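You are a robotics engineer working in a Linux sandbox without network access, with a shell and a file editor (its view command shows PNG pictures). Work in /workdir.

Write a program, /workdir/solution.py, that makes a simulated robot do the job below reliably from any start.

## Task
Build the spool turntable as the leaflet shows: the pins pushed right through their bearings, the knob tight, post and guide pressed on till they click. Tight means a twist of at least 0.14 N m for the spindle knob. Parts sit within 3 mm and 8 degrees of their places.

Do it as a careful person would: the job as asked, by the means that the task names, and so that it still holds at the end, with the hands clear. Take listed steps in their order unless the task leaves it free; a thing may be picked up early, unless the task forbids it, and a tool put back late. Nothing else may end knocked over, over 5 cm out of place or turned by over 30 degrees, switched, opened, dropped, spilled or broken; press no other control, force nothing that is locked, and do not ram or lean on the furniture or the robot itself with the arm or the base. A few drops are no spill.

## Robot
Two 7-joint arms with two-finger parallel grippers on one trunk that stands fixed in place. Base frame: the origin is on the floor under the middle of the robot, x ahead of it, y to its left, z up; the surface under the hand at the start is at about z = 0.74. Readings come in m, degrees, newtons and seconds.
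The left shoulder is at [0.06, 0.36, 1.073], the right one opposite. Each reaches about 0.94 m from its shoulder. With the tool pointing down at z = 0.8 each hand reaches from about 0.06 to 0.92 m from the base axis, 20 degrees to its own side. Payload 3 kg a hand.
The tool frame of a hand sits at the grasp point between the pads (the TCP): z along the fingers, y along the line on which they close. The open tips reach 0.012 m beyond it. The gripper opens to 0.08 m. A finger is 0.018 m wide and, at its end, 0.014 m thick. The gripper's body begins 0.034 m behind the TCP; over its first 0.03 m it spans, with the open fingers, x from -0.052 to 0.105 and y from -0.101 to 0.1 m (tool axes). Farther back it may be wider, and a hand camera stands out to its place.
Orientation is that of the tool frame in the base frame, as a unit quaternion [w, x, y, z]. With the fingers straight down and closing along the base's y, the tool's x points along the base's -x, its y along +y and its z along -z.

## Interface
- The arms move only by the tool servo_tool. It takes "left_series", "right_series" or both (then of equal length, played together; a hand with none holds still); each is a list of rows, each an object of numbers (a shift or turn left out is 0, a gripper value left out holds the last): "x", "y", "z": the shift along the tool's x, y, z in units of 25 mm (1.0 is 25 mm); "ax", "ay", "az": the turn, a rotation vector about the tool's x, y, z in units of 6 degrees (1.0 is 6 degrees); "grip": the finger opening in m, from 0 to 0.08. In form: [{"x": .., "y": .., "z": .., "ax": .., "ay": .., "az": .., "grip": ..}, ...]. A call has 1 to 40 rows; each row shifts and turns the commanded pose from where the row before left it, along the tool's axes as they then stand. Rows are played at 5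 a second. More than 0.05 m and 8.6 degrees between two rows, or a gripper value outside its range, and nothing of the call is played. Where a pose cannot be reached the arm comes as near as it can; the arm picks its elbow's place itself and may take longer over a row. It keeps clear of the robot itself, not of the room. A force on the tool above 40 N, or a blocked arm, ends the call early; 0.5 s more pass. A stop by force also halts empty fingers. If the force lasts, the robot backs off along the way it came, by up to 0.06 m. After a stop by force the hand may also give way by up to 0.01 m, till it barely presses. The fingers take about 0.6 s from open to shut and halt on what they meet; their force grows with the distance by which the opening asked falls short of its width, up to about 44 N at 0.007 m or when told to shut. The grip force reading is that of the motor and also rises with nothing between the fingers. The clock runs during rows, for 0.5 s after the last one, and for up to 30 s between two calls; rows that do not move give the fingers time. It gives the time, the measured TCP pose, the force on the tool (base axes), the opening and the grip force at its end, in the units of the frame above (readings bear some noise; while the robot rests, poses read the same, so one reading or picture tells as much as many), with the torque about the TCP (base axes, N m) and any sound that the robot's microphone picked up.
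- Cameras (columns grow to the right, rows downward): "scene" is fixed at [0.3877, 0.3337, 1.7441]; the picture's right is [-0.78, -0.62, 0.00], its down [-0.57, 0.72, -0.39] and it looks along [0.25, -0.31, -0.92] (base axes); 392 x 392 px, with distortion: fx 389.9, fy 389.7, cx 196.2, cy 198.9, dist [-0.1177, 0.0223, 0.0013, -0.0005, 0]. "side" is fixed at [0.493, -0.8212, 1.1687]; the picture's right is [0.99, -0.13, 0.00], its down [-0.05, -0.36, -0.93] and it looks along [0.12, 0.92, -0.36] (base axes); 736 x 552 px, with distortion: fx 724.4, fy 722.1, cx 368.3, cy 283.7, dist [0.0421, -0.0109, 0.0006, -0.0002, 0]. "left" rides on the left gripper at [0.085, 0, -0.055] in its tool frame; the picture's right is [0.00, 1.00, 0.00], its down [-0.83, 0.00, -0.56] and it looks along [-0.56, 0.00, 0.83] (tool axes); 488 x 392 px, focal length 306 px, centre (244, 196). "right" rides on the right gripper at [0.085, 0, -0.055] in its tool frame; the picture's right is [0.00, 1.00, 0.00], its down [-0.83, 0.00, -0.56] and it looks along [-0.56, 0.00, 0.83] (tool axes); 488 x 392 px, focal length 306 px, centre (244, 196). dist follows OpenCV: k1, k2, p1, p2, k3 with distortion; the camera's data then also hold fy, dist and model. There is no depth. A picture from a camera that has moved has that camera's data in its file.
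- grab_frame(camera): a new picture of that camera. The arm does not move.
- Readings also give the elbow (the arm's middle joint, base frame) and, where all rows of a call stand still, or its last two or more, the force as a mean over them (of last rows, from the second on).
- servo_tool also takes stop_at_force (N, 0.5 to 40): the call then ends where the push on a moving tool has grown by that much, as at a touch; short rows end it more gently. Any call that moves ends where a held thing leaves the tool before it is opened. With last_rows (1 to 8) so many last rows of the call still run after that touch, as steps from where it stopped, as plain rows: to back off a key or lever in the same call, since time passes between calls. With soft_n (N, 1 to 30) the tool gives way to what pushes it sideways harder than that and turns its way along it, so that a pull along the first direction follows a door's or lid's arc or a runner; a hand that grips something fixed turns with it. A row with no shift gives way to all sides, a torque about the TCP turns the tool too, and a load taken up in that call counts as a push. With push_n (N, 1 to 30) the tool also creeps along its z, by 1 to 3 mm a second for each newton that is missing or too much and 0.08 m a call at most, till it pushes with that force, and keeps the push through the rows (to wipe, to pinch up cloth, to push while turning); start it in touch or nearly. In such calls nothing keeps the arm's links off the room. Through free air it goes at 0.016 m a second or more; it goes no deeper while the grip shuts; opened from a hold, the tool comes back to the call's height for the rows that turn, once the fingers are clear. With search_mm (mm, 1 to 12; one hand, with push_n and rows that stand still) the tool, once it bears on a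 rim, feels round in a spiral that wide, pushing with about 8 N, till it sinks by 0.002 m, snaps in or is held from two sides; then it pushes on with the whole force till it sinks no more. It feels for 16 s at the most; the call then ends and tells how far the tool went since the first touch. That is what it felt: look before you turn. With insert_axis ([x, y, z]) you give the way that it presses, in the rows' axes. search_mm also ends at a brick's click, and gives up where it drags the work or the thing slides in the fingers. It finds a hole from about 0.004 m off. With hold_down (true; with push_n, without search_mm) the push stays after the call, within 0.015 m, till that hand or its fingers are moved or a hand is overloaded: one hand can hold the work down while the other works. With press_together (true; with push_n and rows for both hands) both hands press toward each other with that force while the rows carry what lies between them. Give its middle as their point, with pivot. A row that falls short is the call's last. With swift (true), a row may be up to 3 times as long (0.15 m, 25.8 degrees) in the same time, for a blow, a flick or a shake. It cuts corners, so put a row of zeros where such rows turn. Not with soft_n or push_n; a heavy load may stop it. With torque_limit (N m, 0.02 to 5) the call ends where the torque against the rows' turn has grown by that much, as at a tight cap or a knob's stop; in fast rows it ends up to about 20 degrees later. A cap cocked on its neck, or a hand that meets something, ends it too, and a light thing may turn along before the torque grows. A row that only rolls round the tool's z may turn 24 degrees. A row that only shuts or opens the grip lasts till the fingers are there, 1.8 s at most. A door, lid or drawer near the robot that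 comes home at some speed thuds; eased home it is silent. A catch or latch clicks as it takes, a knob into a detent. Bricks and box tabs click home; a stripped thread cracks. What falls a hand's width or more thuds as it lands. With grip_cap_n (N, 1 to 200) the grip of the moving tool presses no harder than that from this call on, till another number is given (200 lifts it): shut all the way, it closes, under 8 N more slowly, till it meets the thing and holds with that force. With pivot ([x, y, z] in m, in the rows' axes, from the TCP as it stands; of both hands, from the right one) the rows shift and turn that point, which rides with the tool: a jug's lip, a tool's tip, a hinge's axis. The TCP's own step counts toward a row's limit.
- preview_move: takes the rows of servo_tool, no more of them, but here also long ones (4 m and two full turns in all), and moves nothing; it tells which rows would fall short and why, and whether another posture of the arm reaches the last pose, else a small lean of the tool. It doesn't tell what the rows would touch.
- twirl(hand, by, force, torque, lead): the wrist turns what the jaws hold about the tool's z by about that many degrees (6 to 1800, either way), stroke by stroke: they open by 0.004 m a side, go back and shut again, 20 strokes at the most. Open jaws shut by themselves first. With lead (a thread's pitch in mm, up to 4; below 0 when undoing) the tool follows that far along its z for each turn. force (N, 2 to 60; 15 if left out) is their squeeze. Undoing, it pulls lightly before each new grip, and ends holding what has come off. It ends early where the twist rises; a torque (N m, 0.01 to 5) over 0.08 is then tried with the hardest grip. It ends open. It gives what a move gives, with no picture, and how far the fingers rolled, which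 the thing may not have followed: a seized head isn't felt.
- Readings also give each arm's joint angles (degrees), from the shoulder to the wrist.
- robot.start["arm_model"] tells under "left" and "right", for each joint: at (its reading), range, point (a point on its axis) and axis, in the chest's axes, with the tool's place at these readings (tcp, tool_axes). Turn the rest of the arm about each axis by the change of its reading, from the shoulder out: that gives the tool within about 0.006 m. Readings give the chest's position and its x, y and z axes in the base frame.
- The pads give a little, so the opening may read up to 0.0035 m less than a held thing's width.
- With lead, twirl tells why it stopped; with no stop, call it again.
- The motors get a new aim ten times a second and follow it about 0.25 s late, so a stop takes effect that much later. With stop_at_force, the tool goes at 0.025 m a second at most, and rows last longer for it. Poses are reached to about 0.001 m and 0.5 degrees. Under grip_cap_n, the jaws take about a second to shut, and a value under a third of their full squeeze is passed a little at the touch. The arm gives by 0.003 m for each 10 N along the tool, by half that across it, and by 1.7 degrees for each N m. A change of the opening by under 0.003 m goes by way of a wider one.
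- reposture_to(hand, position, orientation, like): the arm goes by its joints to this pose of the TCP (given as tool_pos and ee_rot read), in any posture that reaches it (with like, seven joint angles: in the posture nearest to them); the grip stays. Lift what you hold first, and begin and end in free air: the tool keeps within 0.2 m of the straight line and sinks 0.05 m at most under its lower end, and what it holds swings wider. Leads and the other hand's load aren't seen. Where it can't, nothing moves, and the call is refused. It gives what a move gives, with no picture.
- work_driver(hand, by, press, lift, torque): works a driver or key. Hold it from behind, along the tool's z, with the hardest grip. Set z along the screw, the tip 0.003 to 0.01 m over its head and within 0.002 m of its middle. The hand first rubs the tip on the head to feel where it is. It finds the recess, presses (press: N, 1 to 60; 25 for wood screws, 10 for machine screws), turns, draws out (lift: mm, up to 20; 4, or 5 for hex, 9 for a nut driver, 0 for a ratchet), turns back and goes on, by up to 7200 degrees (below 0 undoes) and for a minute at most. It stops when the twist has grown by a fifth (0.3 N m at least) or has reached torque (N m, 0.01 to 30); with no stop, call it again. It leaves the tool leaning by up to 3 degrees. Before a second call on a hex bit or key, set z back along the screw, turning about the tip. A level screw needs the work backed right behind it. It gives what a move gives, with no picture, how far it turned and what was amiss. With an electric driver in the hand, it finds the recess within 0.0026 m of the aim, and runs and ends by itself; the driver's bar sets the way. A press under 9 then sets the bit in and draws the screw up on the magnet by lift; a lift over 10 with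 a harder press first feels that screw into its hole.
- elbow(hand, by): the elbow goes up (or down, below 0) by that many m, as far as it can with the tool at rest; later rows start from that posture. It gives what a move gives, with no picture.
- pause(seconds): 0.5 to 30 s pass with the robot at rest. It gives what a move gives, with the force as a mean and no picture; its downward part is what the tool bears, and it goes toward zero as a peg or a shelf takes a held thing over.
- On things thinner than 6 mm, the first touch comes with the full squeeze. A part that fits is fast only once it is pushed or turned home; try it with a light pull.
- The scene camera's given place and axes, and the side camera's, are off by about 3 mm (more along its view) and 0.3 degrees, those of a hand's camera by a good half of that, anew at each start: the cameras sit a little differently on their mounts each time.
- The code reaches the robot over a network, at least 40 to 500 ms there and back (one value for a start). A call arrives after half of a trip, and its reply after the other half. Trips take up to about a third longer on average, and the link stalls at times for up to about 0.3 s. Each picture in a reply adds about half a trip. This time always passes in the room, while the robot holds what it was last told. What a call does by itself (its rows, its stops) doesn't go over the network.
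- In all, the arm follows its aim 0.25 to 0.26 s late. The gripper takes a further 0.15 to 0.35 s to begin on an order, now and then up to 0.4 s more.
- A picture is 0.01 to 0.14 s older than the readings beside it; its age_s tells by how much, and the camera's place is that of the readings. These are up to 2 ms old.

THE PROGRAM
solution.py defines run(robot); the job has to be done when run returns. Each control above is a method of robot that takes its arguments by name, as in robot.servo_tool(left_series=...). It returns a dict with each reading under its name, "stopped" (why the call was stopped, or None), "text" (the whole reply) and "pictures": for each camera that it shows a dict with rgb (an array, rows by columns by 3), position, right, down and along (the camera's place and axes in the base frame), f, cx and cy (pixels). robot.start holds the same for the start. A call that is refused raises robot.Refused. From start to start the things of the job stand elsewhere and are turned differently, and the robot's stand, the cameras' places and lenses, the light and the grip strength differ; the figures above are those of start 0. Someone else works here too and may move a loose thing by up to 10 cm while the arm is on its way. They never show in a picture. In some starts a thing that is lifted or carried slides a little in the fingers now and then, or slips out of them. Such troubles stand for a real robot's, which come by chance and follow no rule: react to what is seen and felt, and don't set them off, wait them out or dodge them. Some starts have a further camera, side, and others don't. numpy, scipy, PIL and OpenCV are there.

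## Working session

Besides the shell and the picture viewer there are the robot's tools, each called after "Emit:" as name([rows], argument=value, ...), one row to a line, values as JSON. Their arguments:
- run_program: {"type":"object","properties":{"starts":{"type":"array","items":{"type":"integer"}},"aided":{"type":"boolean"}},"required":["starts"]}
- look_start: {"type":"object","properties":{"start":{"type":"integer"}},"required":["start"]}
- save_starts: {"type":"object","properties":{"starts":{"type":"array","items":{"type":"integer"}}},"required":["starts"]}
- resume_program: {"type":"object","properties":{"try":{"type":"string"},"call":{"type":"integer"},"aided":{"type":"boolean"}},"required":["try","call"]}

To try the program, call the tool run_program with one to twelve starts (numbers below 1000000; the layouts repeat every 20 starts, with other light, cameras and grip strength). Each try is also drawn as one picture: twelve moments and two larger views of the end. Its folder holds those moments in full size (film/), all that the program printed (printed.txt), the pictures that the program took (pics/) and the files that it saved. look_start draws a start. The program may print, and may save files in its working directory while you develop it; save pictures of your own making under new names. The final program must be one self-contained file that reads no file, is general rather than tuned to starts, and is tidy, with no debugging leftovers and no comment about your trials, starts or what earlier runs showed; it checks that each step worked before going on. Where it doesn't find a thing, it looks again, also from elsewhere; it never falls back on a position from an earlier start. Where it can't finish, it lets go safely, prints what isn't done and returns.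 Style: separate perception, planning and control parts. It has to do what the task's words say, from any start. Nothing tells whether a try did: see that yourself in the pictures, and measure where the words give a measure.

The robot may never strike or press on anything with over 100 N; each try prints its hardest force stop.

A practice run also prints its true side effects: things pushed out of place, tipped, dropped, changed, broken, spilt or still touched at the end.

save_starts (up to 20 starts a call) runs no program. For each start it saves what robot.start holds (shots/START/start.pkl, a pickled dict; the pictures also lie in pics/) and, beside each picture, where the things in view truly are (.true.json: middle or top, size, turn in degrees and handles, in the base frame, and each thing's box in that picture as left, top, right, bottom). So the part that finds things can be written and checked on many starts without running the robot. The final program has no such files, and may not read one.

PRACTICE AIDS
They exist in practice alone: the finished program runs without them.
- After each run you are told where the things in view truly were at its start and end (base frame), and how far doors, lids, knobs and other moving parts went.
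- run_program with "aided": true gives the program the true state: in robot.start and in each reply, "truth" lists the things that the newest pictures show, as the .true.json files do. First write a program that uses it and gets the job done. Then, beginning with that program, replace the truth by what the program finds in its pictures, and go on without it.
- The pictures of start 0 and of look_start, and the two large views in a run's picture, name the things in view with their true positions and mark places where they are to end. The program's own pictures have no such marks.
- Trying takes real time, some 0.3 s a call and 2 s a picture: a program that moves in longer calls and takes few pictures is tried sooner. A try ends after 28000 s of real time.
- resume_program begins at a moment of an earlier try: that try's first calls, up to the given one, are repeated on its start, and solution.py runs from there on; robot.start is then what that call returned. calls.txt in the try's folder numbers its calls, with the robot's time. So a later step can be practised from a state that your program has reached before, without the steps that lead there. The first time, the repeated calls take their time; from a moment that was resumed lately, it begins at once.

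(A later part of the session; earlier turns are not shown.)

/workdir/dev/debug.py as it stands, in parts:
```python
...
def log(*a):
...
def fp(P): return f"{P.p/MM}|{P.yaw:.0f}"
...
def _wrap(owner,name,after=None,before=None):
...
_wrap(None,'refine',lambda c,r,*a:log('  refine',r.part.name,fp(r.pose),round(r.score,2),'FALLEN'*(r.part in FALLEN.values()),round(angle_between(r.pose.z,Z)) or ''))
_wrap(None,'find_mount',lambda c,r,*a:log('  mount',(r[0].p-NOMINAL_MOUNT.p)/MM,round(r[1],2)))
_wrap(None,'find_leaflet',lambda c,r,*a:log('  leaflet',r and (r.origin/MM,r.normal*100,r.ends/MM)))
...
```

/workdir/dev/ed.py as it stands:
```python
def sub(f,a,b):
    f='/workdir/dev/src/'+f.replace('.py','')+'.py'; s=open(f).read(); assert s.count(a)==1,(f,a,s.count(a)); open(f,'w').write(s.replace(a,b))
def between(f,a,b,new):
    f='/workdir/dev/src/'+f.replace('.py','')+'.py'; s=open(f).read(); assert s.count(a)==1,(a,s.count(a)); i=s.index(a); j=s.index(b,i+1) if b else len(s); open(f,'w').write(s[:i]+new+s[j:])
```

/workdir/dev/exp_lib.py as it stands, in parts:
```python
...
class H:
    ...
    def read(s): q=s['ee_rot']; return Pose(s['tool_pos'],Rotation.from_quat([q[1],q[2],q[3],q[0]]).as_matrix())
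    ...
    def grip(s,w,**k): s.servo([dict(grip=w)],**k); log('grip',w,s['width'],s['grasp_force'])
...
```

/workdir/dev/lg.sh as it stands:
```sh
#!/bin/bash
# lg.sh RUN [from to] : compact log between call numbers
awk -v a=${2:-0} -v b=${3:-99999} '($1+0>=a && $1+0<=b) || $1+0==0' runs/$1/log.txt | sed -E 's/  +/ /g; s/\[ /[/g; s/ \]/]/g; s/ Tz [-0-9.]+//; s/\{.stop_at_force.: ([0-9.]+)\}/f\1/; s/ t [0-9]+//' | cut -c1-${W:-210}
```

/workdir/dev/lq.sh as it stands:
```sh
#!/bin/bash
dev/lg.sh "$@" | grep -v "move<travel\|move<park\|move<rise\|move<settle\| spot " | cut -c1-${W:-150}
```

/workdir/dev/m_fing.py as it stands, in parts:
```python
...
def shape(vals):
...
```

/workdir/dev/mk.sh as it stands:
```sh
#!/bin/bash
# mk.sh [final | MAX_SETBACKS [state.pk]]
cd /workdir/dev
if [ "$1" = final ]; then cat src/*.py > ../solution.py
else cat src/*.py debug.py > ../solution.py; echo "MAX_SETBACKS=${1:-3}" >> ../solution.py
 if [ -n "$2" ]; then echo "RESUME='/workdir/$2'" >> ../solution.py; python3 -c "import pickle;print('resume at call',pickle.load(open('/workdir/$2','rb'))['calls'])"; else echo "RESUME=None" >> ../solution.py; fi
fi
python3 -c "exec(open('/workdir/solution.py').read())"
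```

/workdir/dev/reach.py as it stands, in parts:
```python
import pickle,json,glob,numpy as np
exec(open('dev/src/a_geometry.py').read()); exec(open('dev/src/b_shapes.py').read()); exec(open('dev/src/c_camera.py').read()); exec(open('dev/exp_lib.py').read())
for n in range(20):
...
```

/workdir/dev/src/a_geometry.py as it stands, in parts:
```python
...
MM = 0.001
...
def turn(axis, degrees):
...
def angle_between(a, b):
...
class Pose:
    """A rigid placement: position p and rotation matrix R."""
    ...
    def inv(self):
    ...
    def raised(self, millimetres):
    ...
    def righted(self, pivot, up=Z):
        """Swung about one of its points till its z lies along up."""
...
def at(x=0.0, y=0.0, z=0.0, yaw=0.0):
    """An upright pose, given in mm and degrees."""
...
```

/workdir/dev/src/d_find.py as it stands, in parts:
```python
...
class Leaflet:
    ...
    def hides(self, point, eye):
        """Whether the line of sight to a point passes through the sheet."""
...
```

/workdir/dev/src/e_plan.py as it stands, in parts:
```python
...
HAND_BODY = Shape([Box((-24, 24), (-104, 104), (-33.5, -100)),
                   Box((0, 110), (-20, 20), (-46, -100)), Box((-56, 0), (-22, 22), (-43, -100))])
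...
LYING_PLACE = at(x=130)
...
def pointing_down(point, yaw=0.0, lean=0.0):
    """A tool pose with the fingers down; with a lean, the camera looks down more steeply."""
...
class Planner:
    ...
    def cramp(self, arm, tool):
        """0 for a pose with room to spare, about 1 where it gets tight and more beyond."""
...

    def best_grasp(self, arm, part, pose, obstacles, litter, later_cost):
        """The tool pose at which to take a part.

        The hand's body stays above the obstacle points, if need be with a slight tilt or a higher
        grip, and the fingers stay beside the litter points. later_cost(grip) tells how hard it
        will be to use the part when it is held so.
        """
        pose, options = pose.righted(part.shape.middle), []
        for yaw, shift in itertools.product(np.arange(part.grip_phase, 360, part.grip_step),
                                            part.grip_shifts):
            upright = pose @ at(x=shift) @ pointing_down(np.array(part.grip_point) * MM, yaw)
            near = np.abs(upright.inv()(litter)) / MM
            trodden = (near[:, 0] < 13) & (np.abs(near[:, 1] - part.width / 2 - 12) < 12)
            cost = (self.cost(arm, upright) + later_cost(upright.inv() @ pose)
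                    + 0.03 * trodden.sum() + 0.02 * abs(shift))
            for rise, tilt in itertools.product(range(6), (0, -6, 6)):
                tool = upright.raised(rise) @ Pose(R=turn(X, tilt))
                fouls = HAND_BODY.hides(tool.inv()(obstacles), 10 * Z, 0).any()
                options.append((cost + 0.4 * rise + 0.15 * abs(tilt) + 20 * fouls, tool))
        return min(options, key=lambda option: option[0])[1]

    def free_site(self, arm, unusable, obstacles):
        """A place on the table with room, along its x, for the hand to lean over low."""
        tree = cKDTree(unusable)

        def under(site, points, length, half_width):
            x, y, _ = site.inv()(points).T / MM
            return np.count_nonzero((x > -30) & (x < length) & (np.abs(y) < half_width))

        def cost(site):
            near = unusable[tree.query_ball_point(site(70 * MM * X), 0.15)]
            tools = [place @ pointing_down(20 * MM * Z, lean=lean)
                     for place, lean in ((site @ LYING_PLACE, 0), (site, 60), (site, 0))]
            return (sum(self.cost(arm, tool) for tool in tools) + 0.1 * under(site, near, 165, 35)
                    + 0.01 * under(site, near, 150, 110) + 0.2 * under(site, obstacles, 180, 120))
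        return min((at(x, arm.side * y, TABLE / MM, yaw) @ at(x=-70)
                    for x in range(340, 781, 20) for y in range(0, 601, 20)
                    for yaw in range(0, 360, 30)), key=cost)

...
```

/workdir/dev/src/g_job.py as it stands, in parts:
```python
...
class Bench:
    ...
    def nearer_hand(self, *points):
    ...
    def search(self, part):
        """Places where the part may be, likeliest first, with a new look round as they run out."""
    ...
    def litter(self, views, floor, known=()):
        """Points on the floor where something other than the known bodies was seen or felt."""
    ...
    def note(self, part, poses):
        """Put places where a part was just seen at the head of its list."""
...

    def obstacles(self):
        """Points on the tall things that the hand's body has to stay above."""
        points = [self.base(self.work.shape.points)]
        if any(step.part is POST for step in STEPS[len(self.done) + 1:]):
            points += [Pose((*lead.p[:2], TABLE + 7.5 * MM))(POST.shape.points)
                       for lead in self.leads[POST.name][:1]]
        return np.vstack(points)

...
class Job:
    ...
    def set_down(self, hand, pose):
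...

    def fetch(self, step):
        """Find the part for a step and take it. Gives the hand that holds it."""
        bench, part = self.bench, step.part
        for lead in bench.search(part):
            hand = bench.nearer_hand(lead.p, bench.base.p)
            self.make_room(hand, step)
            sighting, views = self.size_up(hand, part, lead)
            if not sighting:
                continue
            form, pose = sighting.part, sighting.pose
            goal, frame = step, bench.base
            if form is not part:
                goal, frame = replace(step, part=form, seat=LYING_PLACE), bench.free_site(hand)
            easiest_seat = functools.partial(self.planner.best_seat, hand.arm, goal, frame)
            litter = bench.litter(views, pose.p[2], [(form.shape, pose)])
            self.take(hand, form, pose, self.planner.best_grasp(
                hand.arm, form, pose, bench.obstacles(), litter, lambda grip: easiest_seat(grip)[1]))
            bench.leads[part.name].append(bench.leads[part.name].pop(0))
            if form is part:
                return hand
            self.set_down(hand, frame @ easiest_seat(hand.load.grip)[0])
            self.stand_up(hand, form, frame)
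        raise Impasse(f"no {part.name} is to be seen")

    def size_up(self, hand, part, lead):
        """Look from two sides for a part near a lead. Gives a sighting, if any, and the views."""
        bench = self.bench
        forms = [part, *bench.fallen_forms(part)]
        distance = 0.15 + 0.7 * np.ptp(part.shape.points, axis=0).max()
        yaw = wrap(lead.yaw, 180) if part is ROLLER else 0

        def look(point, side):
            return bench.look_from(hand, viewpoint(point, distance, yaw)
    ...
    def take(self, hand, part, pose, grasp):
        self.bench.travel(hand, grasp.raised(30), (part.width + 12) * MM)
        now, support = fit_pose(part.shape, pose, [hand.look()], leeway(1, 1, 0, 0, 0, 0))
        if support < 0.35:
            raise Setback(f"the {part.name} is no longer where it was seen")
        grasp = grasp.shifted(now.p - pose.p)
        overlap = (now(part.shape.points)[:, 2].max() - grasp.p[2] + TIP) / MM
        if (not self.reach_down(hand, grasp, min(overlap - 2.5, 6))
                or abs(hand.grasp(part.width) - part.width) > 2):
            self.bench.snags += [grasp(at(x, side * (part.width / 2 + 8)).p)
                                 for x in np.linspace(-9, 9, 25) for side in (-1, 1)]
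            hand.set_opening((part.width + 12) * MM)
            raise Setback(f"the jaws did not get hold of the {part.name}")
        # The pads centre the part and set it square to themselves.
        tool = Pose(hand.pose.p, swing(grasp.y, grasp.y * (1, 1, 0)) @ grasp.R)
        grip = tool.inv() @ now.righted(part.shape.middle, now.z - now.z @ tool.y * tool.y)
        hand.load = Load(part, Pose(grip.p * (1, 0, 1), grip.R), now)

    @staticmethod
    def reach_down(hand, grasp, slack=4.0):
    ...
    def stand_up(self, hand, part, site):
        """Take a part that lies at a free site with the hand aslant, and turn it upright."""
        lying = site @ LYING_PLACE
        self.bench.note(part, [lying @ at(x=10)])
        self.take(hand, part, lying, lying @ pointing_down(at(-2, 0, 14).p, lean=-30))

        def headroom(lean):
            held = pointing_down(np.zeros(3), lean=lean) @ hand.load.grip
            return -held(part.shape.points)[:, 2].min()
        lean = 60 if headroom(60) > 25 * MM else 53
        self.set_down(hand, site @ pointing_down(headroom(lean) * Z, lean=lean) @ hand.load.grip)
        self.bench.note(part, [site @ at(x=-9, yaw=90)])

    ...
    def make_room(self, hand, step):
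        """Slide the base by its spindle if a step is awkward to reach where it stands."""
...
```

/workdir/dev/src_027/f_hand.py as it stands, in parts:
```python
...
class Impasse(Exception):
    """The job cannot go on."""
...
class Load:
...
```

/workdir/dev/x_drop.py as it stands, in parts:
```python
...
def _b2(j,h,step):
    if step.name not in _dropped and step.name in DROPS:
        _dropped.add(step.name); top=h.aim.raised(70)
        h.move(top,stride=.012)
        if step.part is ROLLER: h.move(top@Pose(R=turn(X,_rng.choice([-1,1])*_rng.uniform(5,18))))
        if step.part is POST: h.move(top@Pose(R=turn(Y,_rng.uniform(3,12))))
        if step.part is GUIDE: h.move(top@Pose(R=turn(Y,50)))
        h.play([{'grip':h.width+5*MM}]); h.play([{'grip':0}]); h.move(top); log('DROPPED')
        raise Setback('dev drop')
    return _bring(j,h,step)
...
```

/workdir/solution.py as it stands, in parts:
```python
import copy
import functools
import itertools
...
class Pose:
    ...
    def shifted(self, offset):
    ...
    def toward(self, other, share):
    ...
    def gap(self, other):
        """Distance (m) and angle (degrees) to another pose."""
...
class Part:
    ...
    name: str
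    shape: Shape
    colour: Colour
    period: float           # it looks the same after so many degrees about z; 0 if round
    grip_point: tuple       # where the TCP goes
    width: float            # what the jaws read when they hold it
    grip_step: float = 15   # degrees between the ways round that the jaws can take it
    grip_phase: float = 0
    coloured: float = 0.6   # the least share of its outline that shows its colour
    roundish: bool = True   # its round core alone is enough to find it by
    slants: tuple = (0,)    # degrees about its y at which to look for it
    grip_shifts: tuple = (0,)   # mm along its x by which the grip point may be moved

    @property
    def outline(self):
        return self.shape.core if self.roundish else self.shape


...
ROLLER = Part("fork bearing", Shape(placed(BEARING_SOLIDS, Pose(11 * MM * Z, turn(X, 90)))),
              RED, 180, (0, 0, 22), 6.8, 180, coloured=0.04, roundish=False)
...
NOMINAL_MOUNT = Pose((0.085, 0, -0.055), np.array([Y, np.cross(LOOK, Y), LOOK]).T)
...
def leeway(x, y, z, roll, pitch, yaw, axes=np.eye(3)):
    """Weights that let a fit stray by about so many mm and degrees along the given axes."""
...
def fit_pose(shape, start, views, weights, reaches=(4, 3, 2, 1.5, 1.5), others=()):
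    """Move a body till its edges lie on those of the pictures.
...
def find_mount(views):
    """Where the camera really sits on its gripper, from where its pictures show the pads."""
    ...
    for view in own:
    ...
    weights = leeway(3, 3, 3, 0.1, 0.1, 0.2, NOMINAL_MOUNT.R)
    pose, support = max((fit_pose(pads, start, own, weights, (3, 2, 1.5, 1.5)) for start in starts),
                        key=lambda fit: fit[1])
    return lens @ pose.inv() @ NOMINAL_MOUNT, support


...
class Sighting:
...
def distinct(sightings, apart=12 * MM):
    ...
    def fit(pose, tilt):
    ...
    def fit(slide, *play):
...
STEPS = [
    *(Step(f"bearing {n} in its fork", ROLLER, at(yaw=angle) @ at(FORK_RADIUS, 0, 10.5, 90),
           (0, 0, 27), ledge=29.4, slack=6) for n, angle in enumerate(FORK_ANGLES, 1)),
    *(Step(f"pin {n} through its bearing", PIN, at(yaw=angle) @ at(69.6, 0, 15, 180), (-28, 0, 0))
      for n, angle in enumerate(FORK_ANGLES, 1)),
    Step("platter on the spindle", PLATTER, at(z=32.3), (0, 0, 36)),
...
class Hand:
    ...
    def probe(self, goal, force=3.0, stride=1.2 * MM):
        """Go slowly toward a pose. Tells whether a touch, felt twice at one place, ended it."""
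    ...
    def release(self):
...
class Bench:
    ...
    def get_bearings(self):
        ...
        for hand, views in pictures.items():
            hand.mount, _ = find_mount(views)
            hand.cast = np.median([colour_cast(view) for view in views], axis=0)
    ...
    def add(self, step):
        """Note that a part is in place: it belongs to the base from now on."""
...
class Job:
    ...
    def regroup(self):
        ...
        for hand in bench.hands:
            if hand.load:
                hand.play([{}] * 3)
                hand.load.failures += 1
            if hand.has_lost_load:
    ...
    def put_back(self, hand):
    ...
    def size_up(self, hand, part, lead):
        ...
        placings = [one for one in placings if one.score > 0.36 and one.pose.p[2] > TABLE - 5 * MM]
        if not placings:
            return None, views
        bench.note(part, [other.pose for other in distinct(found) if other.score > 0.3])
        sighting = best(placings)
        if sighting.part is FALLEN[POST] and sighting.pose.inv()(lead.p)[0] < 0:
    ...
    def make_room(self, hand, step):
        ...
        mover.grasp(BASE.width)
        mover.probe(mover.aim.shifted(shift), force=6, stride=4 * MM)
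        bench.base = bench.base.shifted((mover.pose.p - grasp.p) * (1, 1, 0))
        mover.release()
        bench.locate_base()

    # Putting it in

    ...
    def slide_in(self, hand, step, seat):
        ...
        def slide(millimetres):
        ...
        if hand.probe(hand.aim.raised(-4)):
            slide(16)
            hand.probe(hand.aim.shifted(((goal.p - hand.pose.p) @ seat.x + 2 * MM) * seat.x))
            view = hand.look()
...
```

View /workdir/v/a.png

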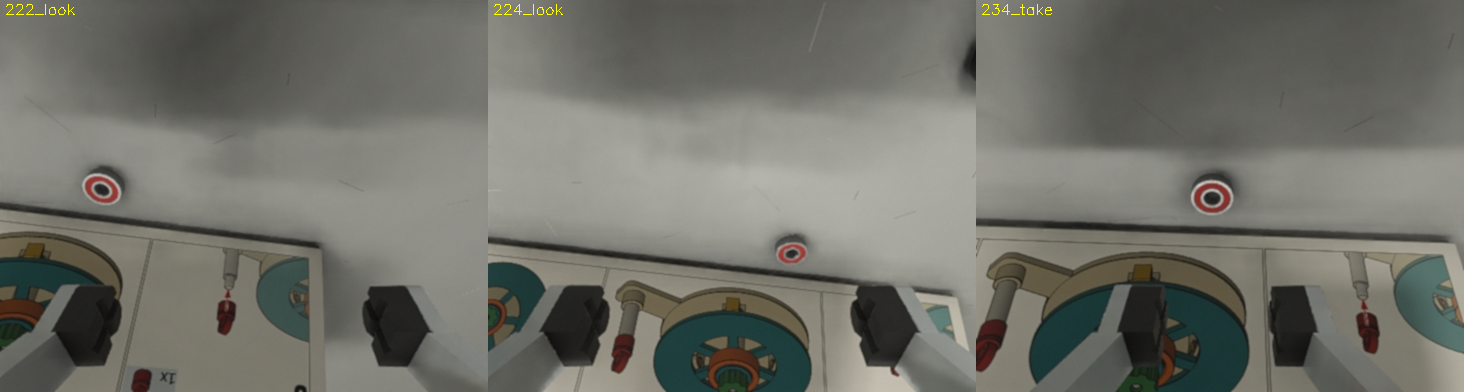

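```bash
cd /workdir; cp -r dev/src dev/src_033; python3 - <<'E'
exec(open('dev/ed.py').read())
between('e_plan',"    def best_grasp(","    def free_site(",'''    def best_grasp(self, arm, part, pose, obstacles, litter, later_cost, leans=(0,)):
        """The tool pose at which to take a part.

        The hand's body stays above the obstacle points, if need be with a slight tilt or a higher
        grip, and the fingers stay beside the litter points. later_cost(grip) tells how hard it
        will be to use the part when it is held so.
        """
        pose, options = pose.righted(part.shape.middle), []
        for yaw, shift, lean in itertools.product(
                np.arange(part.grip_phase, 360, part.grip_step), part.grip_shifts, leans):
            plain = pose @ at(x=shift) @ pointing_down(np.array(part.grip_point) * MM, yaw, lean)
            near = np.abs(plain.inv()(litter)) / MM
            trodden = (near[:, 0] < 13) & (np.abs(near[:, 1] - part.width / 2 - 12) < 12)
            cost = (self.cost(arm, plain) + later_cost(plain.inv() @ pose)
                    + 0.03 * trodden.sum() + 0.02 * (abs(shift) + abs(lean)))
            for rise, tilt in itertools.product(range(6), (0, -6, 6)):
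                tool = plain.raised(rise) @ Pose(R=turn(X, tilt))
                fouls = HAND_BODY.hides(tool.inv()(obstacles), 10 * Z, 0).any()
                options.append((cost + 0.4 * rise + 0.15 * abs(tilt) + 20 * fouls, tool))
        return min(options, key=lambda option: option[0])[1]

''')
between('g_job',"    def fetch(","    def size_up(",'''    def fetch(self, step):
        """Find the part for a step and take it. Gives the hand that holds it.

        One that has fallen over, or that lies too far out, is first brought to a free site.
        """
        bench, part = self.bench, step.part
        for lead in bench.search(part):
            hand = bench.nearer_hand(lead.p, bench.base.p)
            self.make_room(hand, step)
            sighting, views = self.size_up(hand, part, lead)
            if not sighting:
                continue
            form, pose = sighting.part, sighting.pose
            best_seat = functools.partial(self.planner.best_seat, hand.arm)
            best_grasp = functools.partial(
                self.planner.best_grasp, hand.arm, form, pose, bench.obstacles(),
                bench.litter(views, pose.p[2], [(form.shape, pose)]))
            grasp = best_grasp(lambda grip: best_seat(step, bench.base, grip)[1])
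            if form is part and self.planner.cramp(hand.arm, grasp) < 2.5:
                self.take(hand, part, pose, grasp)
                return hand
            stopover, site = replace(step, part=form, seat=LYING_PLACE), bench.free_site(hand)
            self.take(hand, form, pose, best_grasp(lambda grip: best_seat(stopover, site, grip)[1],
                                                   leans=range(-24, 25, 12)))
            self.set_down(hand, site @ best_seat(stopover, site, hand.load.grip)[0])
            bench.note(part, [site @ LYING_PLACE @ at(x=10)])
            if form is not part:
                self.stand_up(hand, form, site)
        raise Impasse(f"no {part.name} is to be seen")

''')
sub('g_job',"""        self.bench.note(part, [lying @ at(x=10)])
""","")
sub('g_job',"""        hand.load = Load(part, Pose(grip.p * (1, 0, 1), grip.R), now)
""","""        hand.load = Load(part, Pose(grip.p * (1, 0, 1), grip.R), now)
        self.bench.note_taken(part)
""")
sub('g_job',"""    def obstacles(self):""","""    def note_taken(self, part):
        \"\"\"The place from which a part was just taken is now the last at which to look for it.\"\"\"
        self.leads[part.name].append(self.leads[part.name].pop(0))

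    def obstacles(self):""")
E
cat >> dev/debug.py <<'E'
_wrap(Job,'take',before=lambda c,j,h,p,P,g:log('  grasp plan',fp(g),'lean',round(angle_between(g.z,-Z)),'cramp',round(j.planner.cramp(h.arm,g),2)))
E
dev/lq.sh 033_start56 77 143 | grep -v "move<" | cut -c1-170 | head -30; dev/lg.sh 033_start56 20 30 | grep "leads fork"; dev/lg.sh 033_start56 77 110 | grep spot | cut -c1-120
```

```text
77 follow [527.1 -22.2 740.]|83 d [-0.2 -0.2 -0.] -0.0 0.77
77 STEP bearing 2 in its fork
89 refine fork bearing [544.8 231.6 750.2]|111 0.22 
89 refine fork bearing [538.2 236.1 751.8]|-86 0.18 
89 refine fork bearing [543.6 231.8 742.4]|81 0.11 
131 leads base [528. -21.]
131 leads fork bearing [695. -717.] [654. 342.] [693. -420.] [602. -665.] [653. 199.] [663. 207.] [826. 98.] [657. 340.] [540. 229.]
131 leads pin [557. 288.] [561. 399.] [557. 343.] [577. 284.] [577. 346.]
131 leads post [658. 201.] [619. 256.] [591. 257.] [794. 95.] [615. 221.] [658. 217.]
131 leads guide [539. 234.]
131 leads hub bearing [826. 98.] [613. 247.] [657. 340.] [540. 229.]
131 leads collar [450. -221.]
131 leads platter [618. -231.]
131 leads knob [485. -474.]
138 refine fork bearing [610.7 -749.6 743.4]|-48 0.25 
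138 refine fork bearing [586. -750.4 742.9]|-138 0.14 
138 refine fork bearing [585.8 -750.6 740.6]|42 0.21 
138 refine fork bearing [609.9 -752.7 740.9]|-127 0.15 
143 refine fork bearing [656.8 341.6 746.]|-0 0.5 
143 refine fork bearing [656.8 341.6 746.]|-1 0.49 
143 refine fork bearing [656. 341.3 747.]|0 0.23 FALLEN 
24 leads fork bearing [664. 399.] [657. 288.] [651. 399.] [501. -144.] [696. -143.] [665. 206.]
80 spot fork bearing 080_look []
82 spot fork bearing 082_look []
85 spot fork bearing 085_look ['[536.1 234.7 742.6]|105 0.54', '[661. 345.9 743.1]|-179 0.53']
89 spot fork bearing 087_look ['[552.2 231.6 743.4]|110 0.34']
89 spot fork bearing 089_look ['[538.5 242.9 744.2]|-87 0.28', '[543.2 229.6 743.]|81 0.25']
91 spot fork bearing 091_look []
93 spot fork bearing 093_look []
```

```bash
cd /workdir; python3 - <<'E'
exec(open('dev/ed.py').read())
sub('g_job',"""        if not placings:
            return None, views
        bench.note(part, [other.pose for other in distinct(found) if other.score > 0.3])
""","""        others = [other.pose for other in distinct(found)
                  if other.score > 0.3 and other.pose.gap(rough.pose)[0] > 20 * MM]
        if not placings:
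            bench.leads[part.name] += others
            return None, views
        bench.note(part, others)
""")
E
dev/mk.sh 4 runs/033_start56/state2.pk; cat >> solution.py <<'E'
_r0=_restore
def _restore(b): _r0(b); b.reserved=[at(610,250,746)]; b.troubled=True; b.leads[ROLLER.name]=[at(826,98,743)]
STEPS[:]=STEPS[:3]
E
```

```text
resume at call 168
```

Emit:
resume_program(try="033_start56", call=168, aided=true)

```text
start 56: the program ran to its end; ended at 559 s after 84 calls; force stops 0; side effects: none; picture: runs/034_start56/film.png
truly, at the start (base frame, m): turntable base middle [0.531, 0.008, 0.772], turned 83.0 degrees; ball bearing middle [0.657, 0.4, 0.757], turned 0.0 degrees; axle pin middle [0.567, 0.4, 0.753], turned -180.0 degrees; ball bearing middle [0.657, 0.345, 0.757], turned 0.0 degrees; axle pin middle [0.567, 0.345, 0.753], turned -180.0 degrees; ball bearing middle [0.657, 0.29, 0.757], turned 0.0 degrees; axle pin middle [0.567, 0.29, 0.753], turned -180.0 degrees; spool platter middle [0.618, -0.231, 0.756], turned -18.0 degrees; ball bearing middle [0.61, 0.25, 0.749], turned -90.0 degrees; spool collar middle [0.449, -0.221, 0.747], turned -30.0 degrees; spindle knob middle [0.486, -0.474, 0.746], turned -21.0 degrees; guide post middle [0.658, 0.205, 0.777], turned -90.0 degrees; filament guide middle [0.538, 0.233, 0.762], turned -166.0 degrees; bearing tray middle [0.598, 0.3, 0.748], turned -90.0 degrees; platter tray middle [0.598, -0.28, 0.746], turned -90.0 degrees
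truly, at the end (base frame, m): turntable base middle [0.532, 0.008, 0.772], turned 83.0 degrees; ball bearing middle [0.576, -0.001, 0.761], turned -67.0 degrees; axle pin middle [0.567, 0.399, 0.753], turned -180.0 degrees; ball bearing middle [0.522, -0.073, 0.761], turned -7.0 degrees; axle pin middle [0.567, 0.344, 0.753], turned -179.0 degrees; ball bearing middle [0.487, 0.01, 0.761], turned 53.0 degrees; axle pin middle [0.566, 0.289, 0.753], turned -180.0 degrees; spool platter middle [0.618, -0.231, 0.756], turned -18.0 degrees; ball bearing middle [0.61, 0.249, 0.749], turned -90.0 degrees; spool collar middle [0.449, -0.221, 0.747], turned -30.0 degrees; spindle knob middle [0.486, -0.474, 0.746], turned -21.0 degrees; guide post middle [0.658, 0.202, 0.777], turned -90.0 degrees; filament guide middle [0.538, 0.232, 0.762], turned -166.0 degrees; printed pulley middle [0.498, -0.68, 0.753], turned -90.0 degrees; green wiping cloth middle [0.556, 0.732, 0.763], its own corners [[0.517, 0.837, 0.742], [0.521, 0.749, 0.741], [0.621, 0.653, 0.741], [0.528, 0.778, 0.764]], 18% lying open; printed cube middle [0.498, -0.77, 0.757], turned -82.0 degrees
The turntable is built.
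```

```bash
cd /workdir; dev/lq.sh 034_start56 168 260 | grep "plan\|site\|SETB" | cut -c1-100; python3 - <<'E'
s=open('dev/x_drop.py').read()
s=s.replace("top=h.aim.raised(70)","top=h.aim.raised(_rng.uniform(55,88)).shifted(np.r_[_rng.normal(0,3,2),0]*MM)").replace("_rng.uniform(5,18)","_rng.uniform(0,5)").replace("_rng.uniform(3,12)","_rng.uniform(0,3)").replace("turn(Y,50)","turn(Y,_rng.uniform(0,20))")
open('dev/x_drop.py','w').write(s)
E
dev/mk.sh 12; echo "KEEP=[0,1,2]" >> solution.py; cat dev/x_drop.py >> solution.py
```

```text
180 grasp plan [826.6 98.2 753.3]|0 lean 12 cramp 1.11
200 grasp plan [750.2 109. 754.]|30 lean 30 cramp 0.0
226 grasp plan [631.9 39.8 762.1]|-60 lean 0 cramp 0.0
```

Emit:
run_program(starts=[1,3,4,7,9,13], aided=true)

```text
start 1: the program ran to its end; ended at 780 s after 360 calls; force stops 0; side effects: none; picture: runs/035_start1/film.png
truly, at the start (base frame, m): turntable base middle [0.572, -0.044, 0.772], turned -89.0 degrees; ball bearing middle [0.556, 0.35, 0.757], turned 0.0 degrees; axle pin middle [0.466, 0.35, 0.753], turned -180.0 degrees; ball bearing middle [0.556, 0.295, 0.757], turned 0.0 degrees; axle pin middle [0.466, 0.295, 0.753], turned -180.0 degrees; ball bearing middle [0.556, 0.24, 0.757], turned 0.0 degrees; axle pin middle [0.466, 0.24, 0.753], turned -180.0 degrees; spool platter middle [0.484, -0.273, 0.756], turned 170.0 degrees; ball bearing middle [0.51, 0.2, 0.749], turned -90.0 degrees; spool collar middle [0.496, -0.432, 0.753], turned 118.0 degrees; spindle knob middle [0.408, -0.399, 0.752], turned -96.0 degrees; guide post middle [0.558, 0.155, 0.777], turned -90.0 degrees; filament guide middle [0.346, 0.124, 0.756], turned -9.0 degrees; bearing tray middle [0.498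, 0.25, 0.748], turned -90.0 degrees; turntable leaflet middle [0.796, -0.063, 0.873], turned -84.0 degrees; platter tray middle [0.499, -0.326, 0.746], turned -97.0 degrees
truly, at the end (base frame, m): turntable base middle [0.572, -0.044, 0.772], turned -88.0 degrees; ball bearing middle [0.617, -0.039, 0.761], turned 61.0 degrees; axle pin middle [0.466, 0.349, 0.753], turned -180.0 degrees; ball bearing middle [0.57, 0.038, 0.761], turned 179.0 degrees; axle pin middle [0.466, 0.295, 0.753], turned 180.0 degrees; ball bearing middle [0.526, -0.041, 0.761], turned 122.0 degrees; axle pin middle [0.466, 0.239, 0.753], turned 180.0 degrees; spool platter middle [0.484, -0.273, 0.756], turned 170.0 degrees; ball bearing middle [0.509, 0.198, 0.749], turned -90.0 degrees; spool collar middle [0.496, -0.432, 0.753], turned 118.0 degrees; spindle knob middle [0.408, -0.399, 0.752], turned -96.0 degrees; guide post middle [0.557, 0.153, 0.777], turned -93.0 degrees; filament guide middle [0.346, 0.124, 0.756], turned -9.0 degrees; green wiping cloth middle [0.456, 0.682, 0.763], its own corners [[0.416, 0.787, 0.742], [0.421, 0.7, 0.741], [0.52, 0.603, 0.741], [0.428, 0.728, 0.764]], 18% lying open; printed pulley middle [0.398, -0.73, 0.753], turned -90.0 degrees; cable clip packet middle [0.498, -0.725, 0.753], turned -86.0 degrees
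bearing 1 in its fork: dev drop.
bearing 2 in its fork: dev drop.
bearing 3 in its fork: dev drop.
bearing 3 in its fork: stopped in row 9 (left hand): the held thing left the tool; the commanded pose is now the measured one.
Stopped: dev end.
The turntable is built.

start 3: the program ran to its end; ended at 707 s after 344 calls; force stops 0; side effects: none; picture: runs/035_start3/film.png
truly, at the start (base frame, m): turntable base middle [0.535, 0.011, 0.772], turned 30.0 degrees; ball bearing middle [0.539, 0.399, 0.757], turned -6.0 degrees; axle pin middle [0.449, 0.407, 0.753], turned 174.0 degrees; ball bearing middle [0.533, 0.344, 0.757], turned -6.0 degrees; axle pin middle [0.444, 0.353, 0.753], turned 174.0 degrees; ball bearing middle [0.528, 0.289, 0.757], turned -6.0 degrees; axle pin middle [0.438, 0.298, 0.753], turned 174.0 degrees; spool platter middle [0.498, -0.235, 0.756], turned -90.0 degrees; ball bearing middle [0.478, 0.254, 0.749], turned -96.0 degrees; spool collar middle [0.508, -0.394, 0.753], turned 178.0 degrees; spindle knob middle [0.363, -0.287, 0.746], turned 21.0 degrees; guide post middle [0.521, 0.204, 0.777], turned -96.0 degrees; filament guide middle [0.426, 0.179, 0.762], turned 160.0 degrees; platter tray middle [0.498, -0.28, 0.746], turned -90.0 degrees; bearing tray middle [0.471, 0.305, 0.748], turned -96.0 degrees; turntable leaflet middle [0.835, 0.098, 0.873], turned -85.0 degrees
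truly, at the end (base frame, m): turntable base middle [0.537, 0.013, 0.772], turned 30.0 degrees; ball bearing middle [0.511, 0.05, 0.761], turned 180.0 degrees; axle pin middle [0.447, 0.406, 0.753], turned 175.0 degrees; ball bearing middle [0.466, -0.028, 0.761], turned -60.0 degrees; axle pin middle [0.442, 0.351, 0.753], turned 175.0 degrees; ball bearing middle [0.556, -0.028, 0.761], turned 60.0 degrees; axle pin middle [0.437, 0.296, 0.753], turned 174.0 degrees; spool platter middle [0.498, -0.235, 0.756], turned -90.0 degrees; ball bearing middle [0.476, 0.251, 0.749], turned -96.0 degrees; spool collar middle [0.508, -0.394, 0.753], turned 178.0 degrees; spindle knob middle [0.363, -0.287, 0.746], turned 21.0 degrees; guide post middle [0.519, 0.201, 0.777], turned -96.0 degrees; filament guide middle [0.425, 0.178, 0.762], turned 160.0 degrees; printed pulley middle [0.398, -0.68, 0.753], turned -90.0 degrees; cable clip packet middle [0.498, -0.675, 0.753], turned -86.0 degrees; green wiping cloth middle [0.456, 0.732, 0.763], its own corners [[0.416, 0.837, 0.742], [0.421, 0.75, 0.741], [0.52, 0.653, 0.741], [0.428, 0.778, 0.764]], 18% lying open
bearing 1 in its fork: dev drop.
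bearing 2 in its fork: dev drop.
bearing 3 in its fork: dev drop.
Stopped: dev end.
The turntable is built.

start 4: the program ran to its end; ended at 581 s after 292 calls; force stops 0; side effects: none; picture: runs/035_start4/film.png
truly, at the start (base frame, m): turntable base middle [0.536, 0.199, 0.772], turned -4.0 degrees; ball bearing middle [0.649, 0.555, 0.757], turned 0.0 degrees; axle pin middle [0.559, 0.554, 0.753], turned -180.0 degrees; ball bearing middle [0.649, 0.5, 0.757], turned 0.0 degrees; axle pin middle [0.559, 0.499, 0.753], turned -180.0 degrees; ball bearing middle [0.649, 0.445, 0.757], turned 0.0 degrees; axle pin middle [0.559, 0.444, 0.753], turned -180.0 degrees; spool platter middle [0.604, -0.035, 0.756], turned -103.0 degrees; ball bearing middle [0.612, 0.398, 0.749], turned -36.0 degrees; spool collar middle [0.77, -0.2, 0.747], turned 69.0 degrees; spindle knob middle [0.559, -0.198, 0.752], turned -83.0 degrees; guide post middle [0.651, 0.36, 0.777], turned -90.0 degrees; filament guide middle [0.579, 0.354, 0.762], turned 77.0 degrees; bearing tray middle [0.591, 0.454, 0.748], turned -90.0 degrees; platter tray middle [0.594, -0.079, 0.746], turned -103.0 degrees; turntable leaflet middle [0.895, 0.207, 0.873], turned -98.0 degrees
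truly, at the end (base frame, m): turntable base middle [0.535, 0.198, 0.772], turned -4.0 degrees; ball bearing middle [0.453, 0.204, 0.761], turned -94.0 degrees; axle pin middle [0.56, 0.552, 0.753], turned -179.0 degrees; ball bearing middle [0.528, 0.153, 0.761], turned -154.0 degrees; axle pin middle [0.56, 0.497, 0.753], turned -180.0 degrees; ball bearing middle [0.534, 0.243, 0.761], turned 146.0 degrees; axle pin middle [0.559, 0.442, 0.753], turned -180.0 degrees; spool platter middle [0.604, -0.035, 0.756], turned -103.0 degrees; ball bearing middle [0.612, 0.396, 0.749], turned -36.0 degrees; spool collar middle [0.77, -0.2, 0.747], turned 69.0 degrees; spindle knob middle [0.559, -0.198, 0.752], turned -83.0 degrees; guide post middle [0.65, 0.356, 0.777], turned -90.0 degrees; filament guide middle [0.579, 0.353, 0.762], turned 77.0 degrees; printed pulley middle [0.498, -0.53, 0.753], turned -90.0 degrees; printed cube middle [0.498, -0.62, 0.757], turned -82.0 degrees; cable clip packet middle [0.598, -0.525, 0.753], turned -86.0 degrees
bearing 1 in its fork: dev drop.
bearing 2 in its fork: dev drop.
bearing 3 in its fork: dev drop.
Stopped: dev end.
The turntable is built.

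start 7: the program ran to its end; ended at 736 s after 309 calls; force stops 0; side effects: none; picture: runs/035_start7/film.png
truly, at the start (base frame, m): turntable base middle [0.603, -0.024, 0.772], turned -93.0 degrees; ball bearing middle [0.606, 0.35, 0.757], turned 0.0 degrees; axle pin middle [0.516, 0.35, 0.753], turned -180.0 degrees; ball bearing middle [0.606, 0.295, 0.757], turned 0.0 degrees; axle pin middle [0.516, 0.295, 0.753], turned -180.0 degrees; ball bearing middle [0.606, 0.24, 0.757], turned 0.0 degrees; axle pin middle [0.516, 0.24, 0.753], turned -180.0 degrees; spool platter middle [0.606, -0.283, 0.756], turned -86.0 degrees; ball bearing middle [0.549, 0.188, 0.749], turned -22.0 degrees; spool collar middle [0.626, -0.434, 0.753], turned 148.0 degrees; spindle knob middle [0.4, -0.452, 0.746], turned 13.0 degrees; guide post middle [0.608, 0.155, 0.777], turned -90.0 degrees; filament guide middle [0.443, -0.04, 0.756], turned -72.0 degrees; bearing tray middle [0.548, 0.25, 0.748], turned -90.0 degrees; platter tray middle [0.609, -0.328, 0.746], turned -86.0 degrees; turntable leaflet middle [0.857, -0.141, 0.873], turned -87.0 degrees
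truly, at the end (base frame, m): turntable base middle [0.602, -0.022, 0.772], turned -93.0 degrees; ball bearing middle [0.558, -0.015, 0.761], turned -64.0 degrees; axle pin middle [0.516, 0.349, 0.753], turned 180.0 degrees; ball bearing middle [0.647, -0.02, 0.761], turned 57.0 degrees; axle pin middle [0.516, 0.295, 0.753], turned 180.0 degrees; ball bearing middle [0.607, 0.06, 0.761], turned -2.0 degrees; axle pin middle [0.516, 0.24, 0.753], turned 180.0 degrees; spool platter middle [0.606, -0.283, 0.756], turned -86.0 degrees; ball bearing middle [0.548, 0.187, 0.749], turned -22.0 degrees; spool collar middle [0.626, -0.434, 0.753], turned 148.0 degrees; spindle knob middle [0.4, -0.452, 0.746], turned 13.0 degrees; guide post middle [0.607, 0.154, 0.777], turned -90.0 degrees; filament guide middle [0.443, -0.04, 0.756], turned -72.0 degrees; green wiping cloth middle [0.506, 0.682, 0.763], its own corners [[0.466, 0.787, 0.742], [0.471, 0.7, 0.741], [0.57, 0.603, 0.741], [0.478, 0.728, 0.764]], 18% lying open; printed pulley middle [0.448, -0.73, 0.753], turned -90.0 degrees; cable clip packet middle [0.548, -0.725, 0.753], turned -86.0 degrees
bearing 1 in its fork: dev drop.
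bearing 2 in its fork: dev drop.
bearing 3 in its fork: dev drop.
Stopped: dev end.
The turntable is built.

start 9: the program ran to its end; ended at 762 s after 346 calls; force stops 0; side effects: none; picture: runs/035_start9/film.png
truly, at the start (base frame, m): turntable base middle [0.578, 0.06, 0.772], turned -90.0 degrees; ball bearing middle [0.615, 0.454, 0.757], turned -2.0 degrees; axle pin middle [0.525, 0.458, 0.753], turned 178.0 degrees; ball bearing middle [0.613, 0.4, 0.757], turned -2.0 degrees; axle pin middle [0.523, 0.403, 0.753], turned 178.0 degrees; ball bearing middle [0.611, 0.345, 0.757], turned -2.0 degrees; axle pin middle [0.521, 0.348, 0.753], turned 178.0 degrees; spool platter middle [0.54, -0.173, 0.756], turned -87.0 degrees; ball bearing middle [0.563, 0.306, 0.749], turned -92.0 degrees; spool collar middle [0.528, -0.312, 0.753], turned 70.0 degrees; spindle knob middle [0.498, -0.427, 0.746], turned 179.0 degrees; guide post middle [0.609, 0.26, 0.777], turned -92.0 degrees; filament guide middle [0.505, 0.195, 0.756], turned 113.0 degrees; platter tray middle [0.542, -0.218, 0.746], turned -87.0 degrees; bearing tray middle [0.553, 0.357, 0.748], turned -92.0 degrees; turntable leaflet middle [0.821, 0.165, 0.873], turned -98.0 degrees
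truly, at the end (base frame, m): turntable base middle [0.578, 0.06, 0.772], turned -90.0 degrees; ball bearing middle [0.623, 0.064, 0.761], turned -120.0 degrees; axle pin middle [0.522, 0.454, 0.753], turned 178.0 degrees; ball bearing middle [0.533, 0.064, 0.761], turned 119.0 degrees; axle pin middle [0.519, 0.399, 0.753], turned 178.0 degrees; ball bearing middle [0.578, 0.142, 0.761], turned 179.0 degrees; axle pin middle [0.518, 0.344, 0.753], turned 179.0 degrees; spool platter middle [0.54, -0.173, 0.756], turned -87.0 degrees; ball bearing middle [0.56, 0.303, 0.749], turned -92.0 degrees; spool collar middle [0.528, -0.312, 0.753], turned 70.0 degrees; spindle knob middle [0.498, -0.427, 0.746], turned 179.0 degrees; guide post middle [0.606, 0.256, 0.777], turned -91.0 degrees; filament guide middle [0.505, 0.195, 0.756], turned 113.0 degrees; printed pulley middle [0.448, -0.63, 0.753], turned -90.0 degrees; printed cube middle [0.448, -0.72, 0.757], turned -82.0 degrees; cable clip packet middle [0.548, -0.625, 0.753], turned -86.0 degrees
bearing 1 in its fork: dev drop.
bearing 2 in its fork: dev drop.
bearing 3 in its fork: the jaws did not get hold of the fork bearing.
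bearing 3 in its fork: dev drop.
Stopped: dev end.
The turntable is built.

start 13: the program ran to its end; ended at 703 s after 348 calls; force stops 0; side effects: none; picture: runs/035_start13/film.png
truly, at the start (base frame, m): turntable base middle [0.601, 0.172, 0.772], turned -161.0 degrees; ball bearing middle [0.656, 0.55, 0.757], turned 0.0 degrees; axle pin middle [0.566, 0.55, 0.753], turned -180.0 degrees; ball bearing middle [0.656, 0.495, 0.757], turned 0.0 degrees; axle pin middle [0.566, 0.495, 0.753], turned -180.0 degrees; ball bearing middle [0.656, 0.44, 0.757], turned 0.0 degrees; axle pin middle [0.566, 0.44, 0.753], turned -180.0 degrees; spool platter middle [0.63, -0.105, 0.756], turned -132.0 degrees; ball bearing middle [0.61, 0.4, 0.749], turned -90.0 degrees; spool collar middle [0.661, -0.322, 0.747], turned 81.0 degrees; spindle knob middle [0.455, -0.338, 0.746], turned -4.0 degrees; guide post middle [0.658, 0.355, 0.777], turned -90.0 degrees; filament guide middle [0.435, 0.263, 0.756], turned 1.0 degrees; platter tray middle [0.626, -0.115, 0.746], turned -82.0 degrees; bearing tray middle [0.598, 0.45, 0.748], turned -90.0 degrees
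truly, at the end (base frame, m): turntable base middle [0.602, 0.171, 0.772], turned -161.0 degrees; ball bearing middle [0.62, 0.13, 0.761], turned 169.0 degrees; axle pin middle [0.564, 0.549, 0.753], turned 179.0 degrees; ball bearing middle [0.679, 0.197, 0.761], turned 109.0 degrees; axle pin middle [0.564, 0.494, 0.753], turned 179.0 degrees; ball bearing middle [0.591, 0.215, 0.761], turned -131.0 degrees; axle pin middle [0.564, 0.439, 0.753], turned 178.0 degrees; spool platter middle [0.63, -0.105, 0.756], turned -132.0 degrees; ball bearing middle [0.605, 0.398, 0.749], turned -91.0 degrees; spool collar middle [0.661, -0.322, 0.747], turned 81.0 degrees; spindle knob middle [0.455, -0.338, 0.746], turned -4.0 degrees; guide post middle [0.652, 0.352, 0.777], turned -90.0 degrees; filament guide middle [0.435, 0.263, 0.756], turned 1.0 degrees; printed pulley middle [0.498, -0.53, 0.753], turned -90.0 degrees; printed cube middle [0.498, -0.62, 0.757], turned -82.0 degrees; cable clip packet middle [0.598, -0.525, 0.753], turned -86.0 degrees
bearing 1 in its fork: dev drop.
bearing 2 in its fork: dev drop.
bearing 3 in its fork: dev drop.
Stopped: dev end.
The turntable is built.
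```

```bash
cd /workdir; grep -l -i crack runs/*/log.txt; awk 'length>100{print FILENAME": "FNR": "$0}' dev/src/*.py; grep -h "grasp plan" runs/035*/log.txt | awk '$NF>0.3' | head; cat > dev/unused.py <<'E'
import ast,re,sys
s=open('/workdir/solution.py').read(); t=ast.parse(s); names=set()
for n in ast.walk(t):
    if isinstance(n,(ast.FunctionDef,ast.ClassDef)): names.add(n.name)
    if isinstance(n,ast.Name) and isinstance(n.ctx,ast.Store): names.add(n.id)
    if isinstance(n,ast.Attribute) and isinstance(n.ctx,ast.Store): names.add(n.attr)
    if isinstance(n,ast.alias): names.add(n.asname or n.name)
print('once:',[n for n in names if len(re.findall(r'\b'+n+r'\b',s))<2])
import builtins
for n in ast.walk(t):
    if isinstance(n,ast.arg): names.add(n.arg)
    if isinstance(n,ast.ExceptHandler): names.add(n.name)
print('undefined:',{n.id for n in ast.walk(t) if isinstance(n,ast.Name) and n.id not in names and not hasattr(builtins,n.id)})
for f in ast.walk(t):
    if isinstance(f,ast.FunctionDef):
        loads={n.id for n in ast.walk(f) if isinstance(n,ast.Name) and isinstance(n.ctx,ast.Load)}
        st={n.id for n in ast.walk(f) if isinstance(n,ast.Name) and isinstance(n.ctx,ast.Store)}|{a.arg for a in f.args.args}
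        if st-loads-{'_','self'}: print(f.name,st-loads-{'_','self'})
E
dev/mk.sh final; python3 dev/unused.py
```

```text
dev/src/f_hand.py: 132:             self.aim = start.toward(goal, np.clip((self.pose.p - start.p) @ way / (way @ way + 1e-9),
dev/src/g_job.py: 140:         free, _ = fit_pose(self.work.shape, self.base, views, leeway(3, 3, 3, 0, 0, 2), (2, 1.5, 1.5))
once: ['__matmul__', '__call__']
undefined: set()
edges {'eye'}
edges {'eye'}
blocks {'grow', 'direction'}
```

```bash
cd /workdir; python3 - <<'E'
exec(open('dev/ed.py').read())
sub('a_geometry',"import copy\n",'''"""Builds the spool turntable in the order of its leaflet.

Perception fits edge models of the parts to the pictures of the two hand cameras. Planning picks
grips, routes and viewpoints that are in easy reach and clear of the leaflet. Control moves a hand,
mostly by touch. The job ties them together: it fetches a part, fits it and looks whether it sits,
and after a setback it looks again and tries anew.
"""
import copy
''')
sub('f_hand',"""            self.aim = start.toward(goal, np.clip((self.pose.p - start.p) @ way / (way @ way + 1e-9),
                                                  0, 1))
""","""            share = (self.pose.p - start.p) @ way / (way @ way + 1e-9)
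            self.aim = start.toward(goal, np.clip(share, 0, 1))
""")
sub('g_job',"""        free, _ = fit_pose(self.work.shape, self.base, views, leeway(3, 3, 3, 0, 0, 2), (2, 1.5, 1.5))
""","""        free, _ = fit_pose(self.work.shape, self.base, views, leeway(3, 3, 3, 0, 0, 2),
                           (2, 1.5, 1.5))
""")
sub('c_camera',"""    pose, support = max((fit_pose(pads, start, own, weights, (3, 2, 1.5, 1.5)) for start in starts),
                        key=lambda fit: fit[1])
    return lens @ pose.inv() @ NOMINAL_MOUNT, support
""","""    pose, _ = max((fit_pose(pads, start, own, weights, (3, 2, 1.5, 1.5)) for start in starts),
                  key=lambda fit: fit[1])
    return lens @ pose.inv() @ NOMINAL_MOUNT
""")
sub('g_job',"hand.mount, _ = find_mount(views)","hand.mount = find_mount(views)")
sub('g_job',"""        mover.probe(mover.aim.shifted(shift), force=6, stride=4 * MM)
        bench.base = bench.base.shifted((mover.pose.p - grasp.p) * (1, 1, 0))
        mover.release()
""","""        try:
            mover.probe(mover.aim.shifted(shift), force=6, stride=4 * MM)
        finally:
            mover.release()
        bench.base = bench.base.shifted((mover.pose.p - grasp.p) * (1, 1, 0))
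""")
sub('g_job',"""                if hand.load:
                    self.put_back(hand)
                self.bench.rise(hand)""","""                if hand.load and not hand.has_lost_load:
                    self.put_back(hand)
                self.bench.rise(hand)""")
between('b_shapes',"    period: float ","    @property\n    def outline",'''    period: float               # it looks the same after so many degrees about z; 0 if round
    grip_point: tuple           # where the TCP goes
    width: float                # what the jaws read when they hold it
    grip_step: float = 15       # degrees between the ways round that the jaws can take it
    grip_phase: float = 0       # the first of these ways
    grip_shifts: tuple = (0,)   # how far along its x the grip point may be moved
    coloured: float = 0.6       # the least share of its outline that shows its colour
    roundish: bool = True       # its round core alone is enough to find it by
    slants: tuple = (0,)        # degrees about its y at which to look for it

''')
s=open('dev/debug.py').read()
s=s.replace("(r[0].p-NOMINAL_MOUNT.p)/MM,round(r[1],2))","(r.p-NOMINAL_MOUNT.p)/MM)")
open('dev/debug.py','w').write(s)
E
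dev/mk.sh 14; python3 - <<'E'
s=open('/workdir/solution.py').read()
assert s.count("slide(16)")==1 and s.count("seat.x + 2 * MM)")==1
s=s.replace("slide(16)","slide(12)").replace("seat.x + 2 * MM)","seat.x - 3.5 * MM)")
open('/workdir/solution.py','w').write(s)
E
echo "KEEP=[0,3,10,11]; DROP=[10,11]" >> solution.py; cat dev/x_drop.py >> solution.py;  python3 -c "exec(open('/workdir/solution.py').read())"
```

```text
(no output)
```

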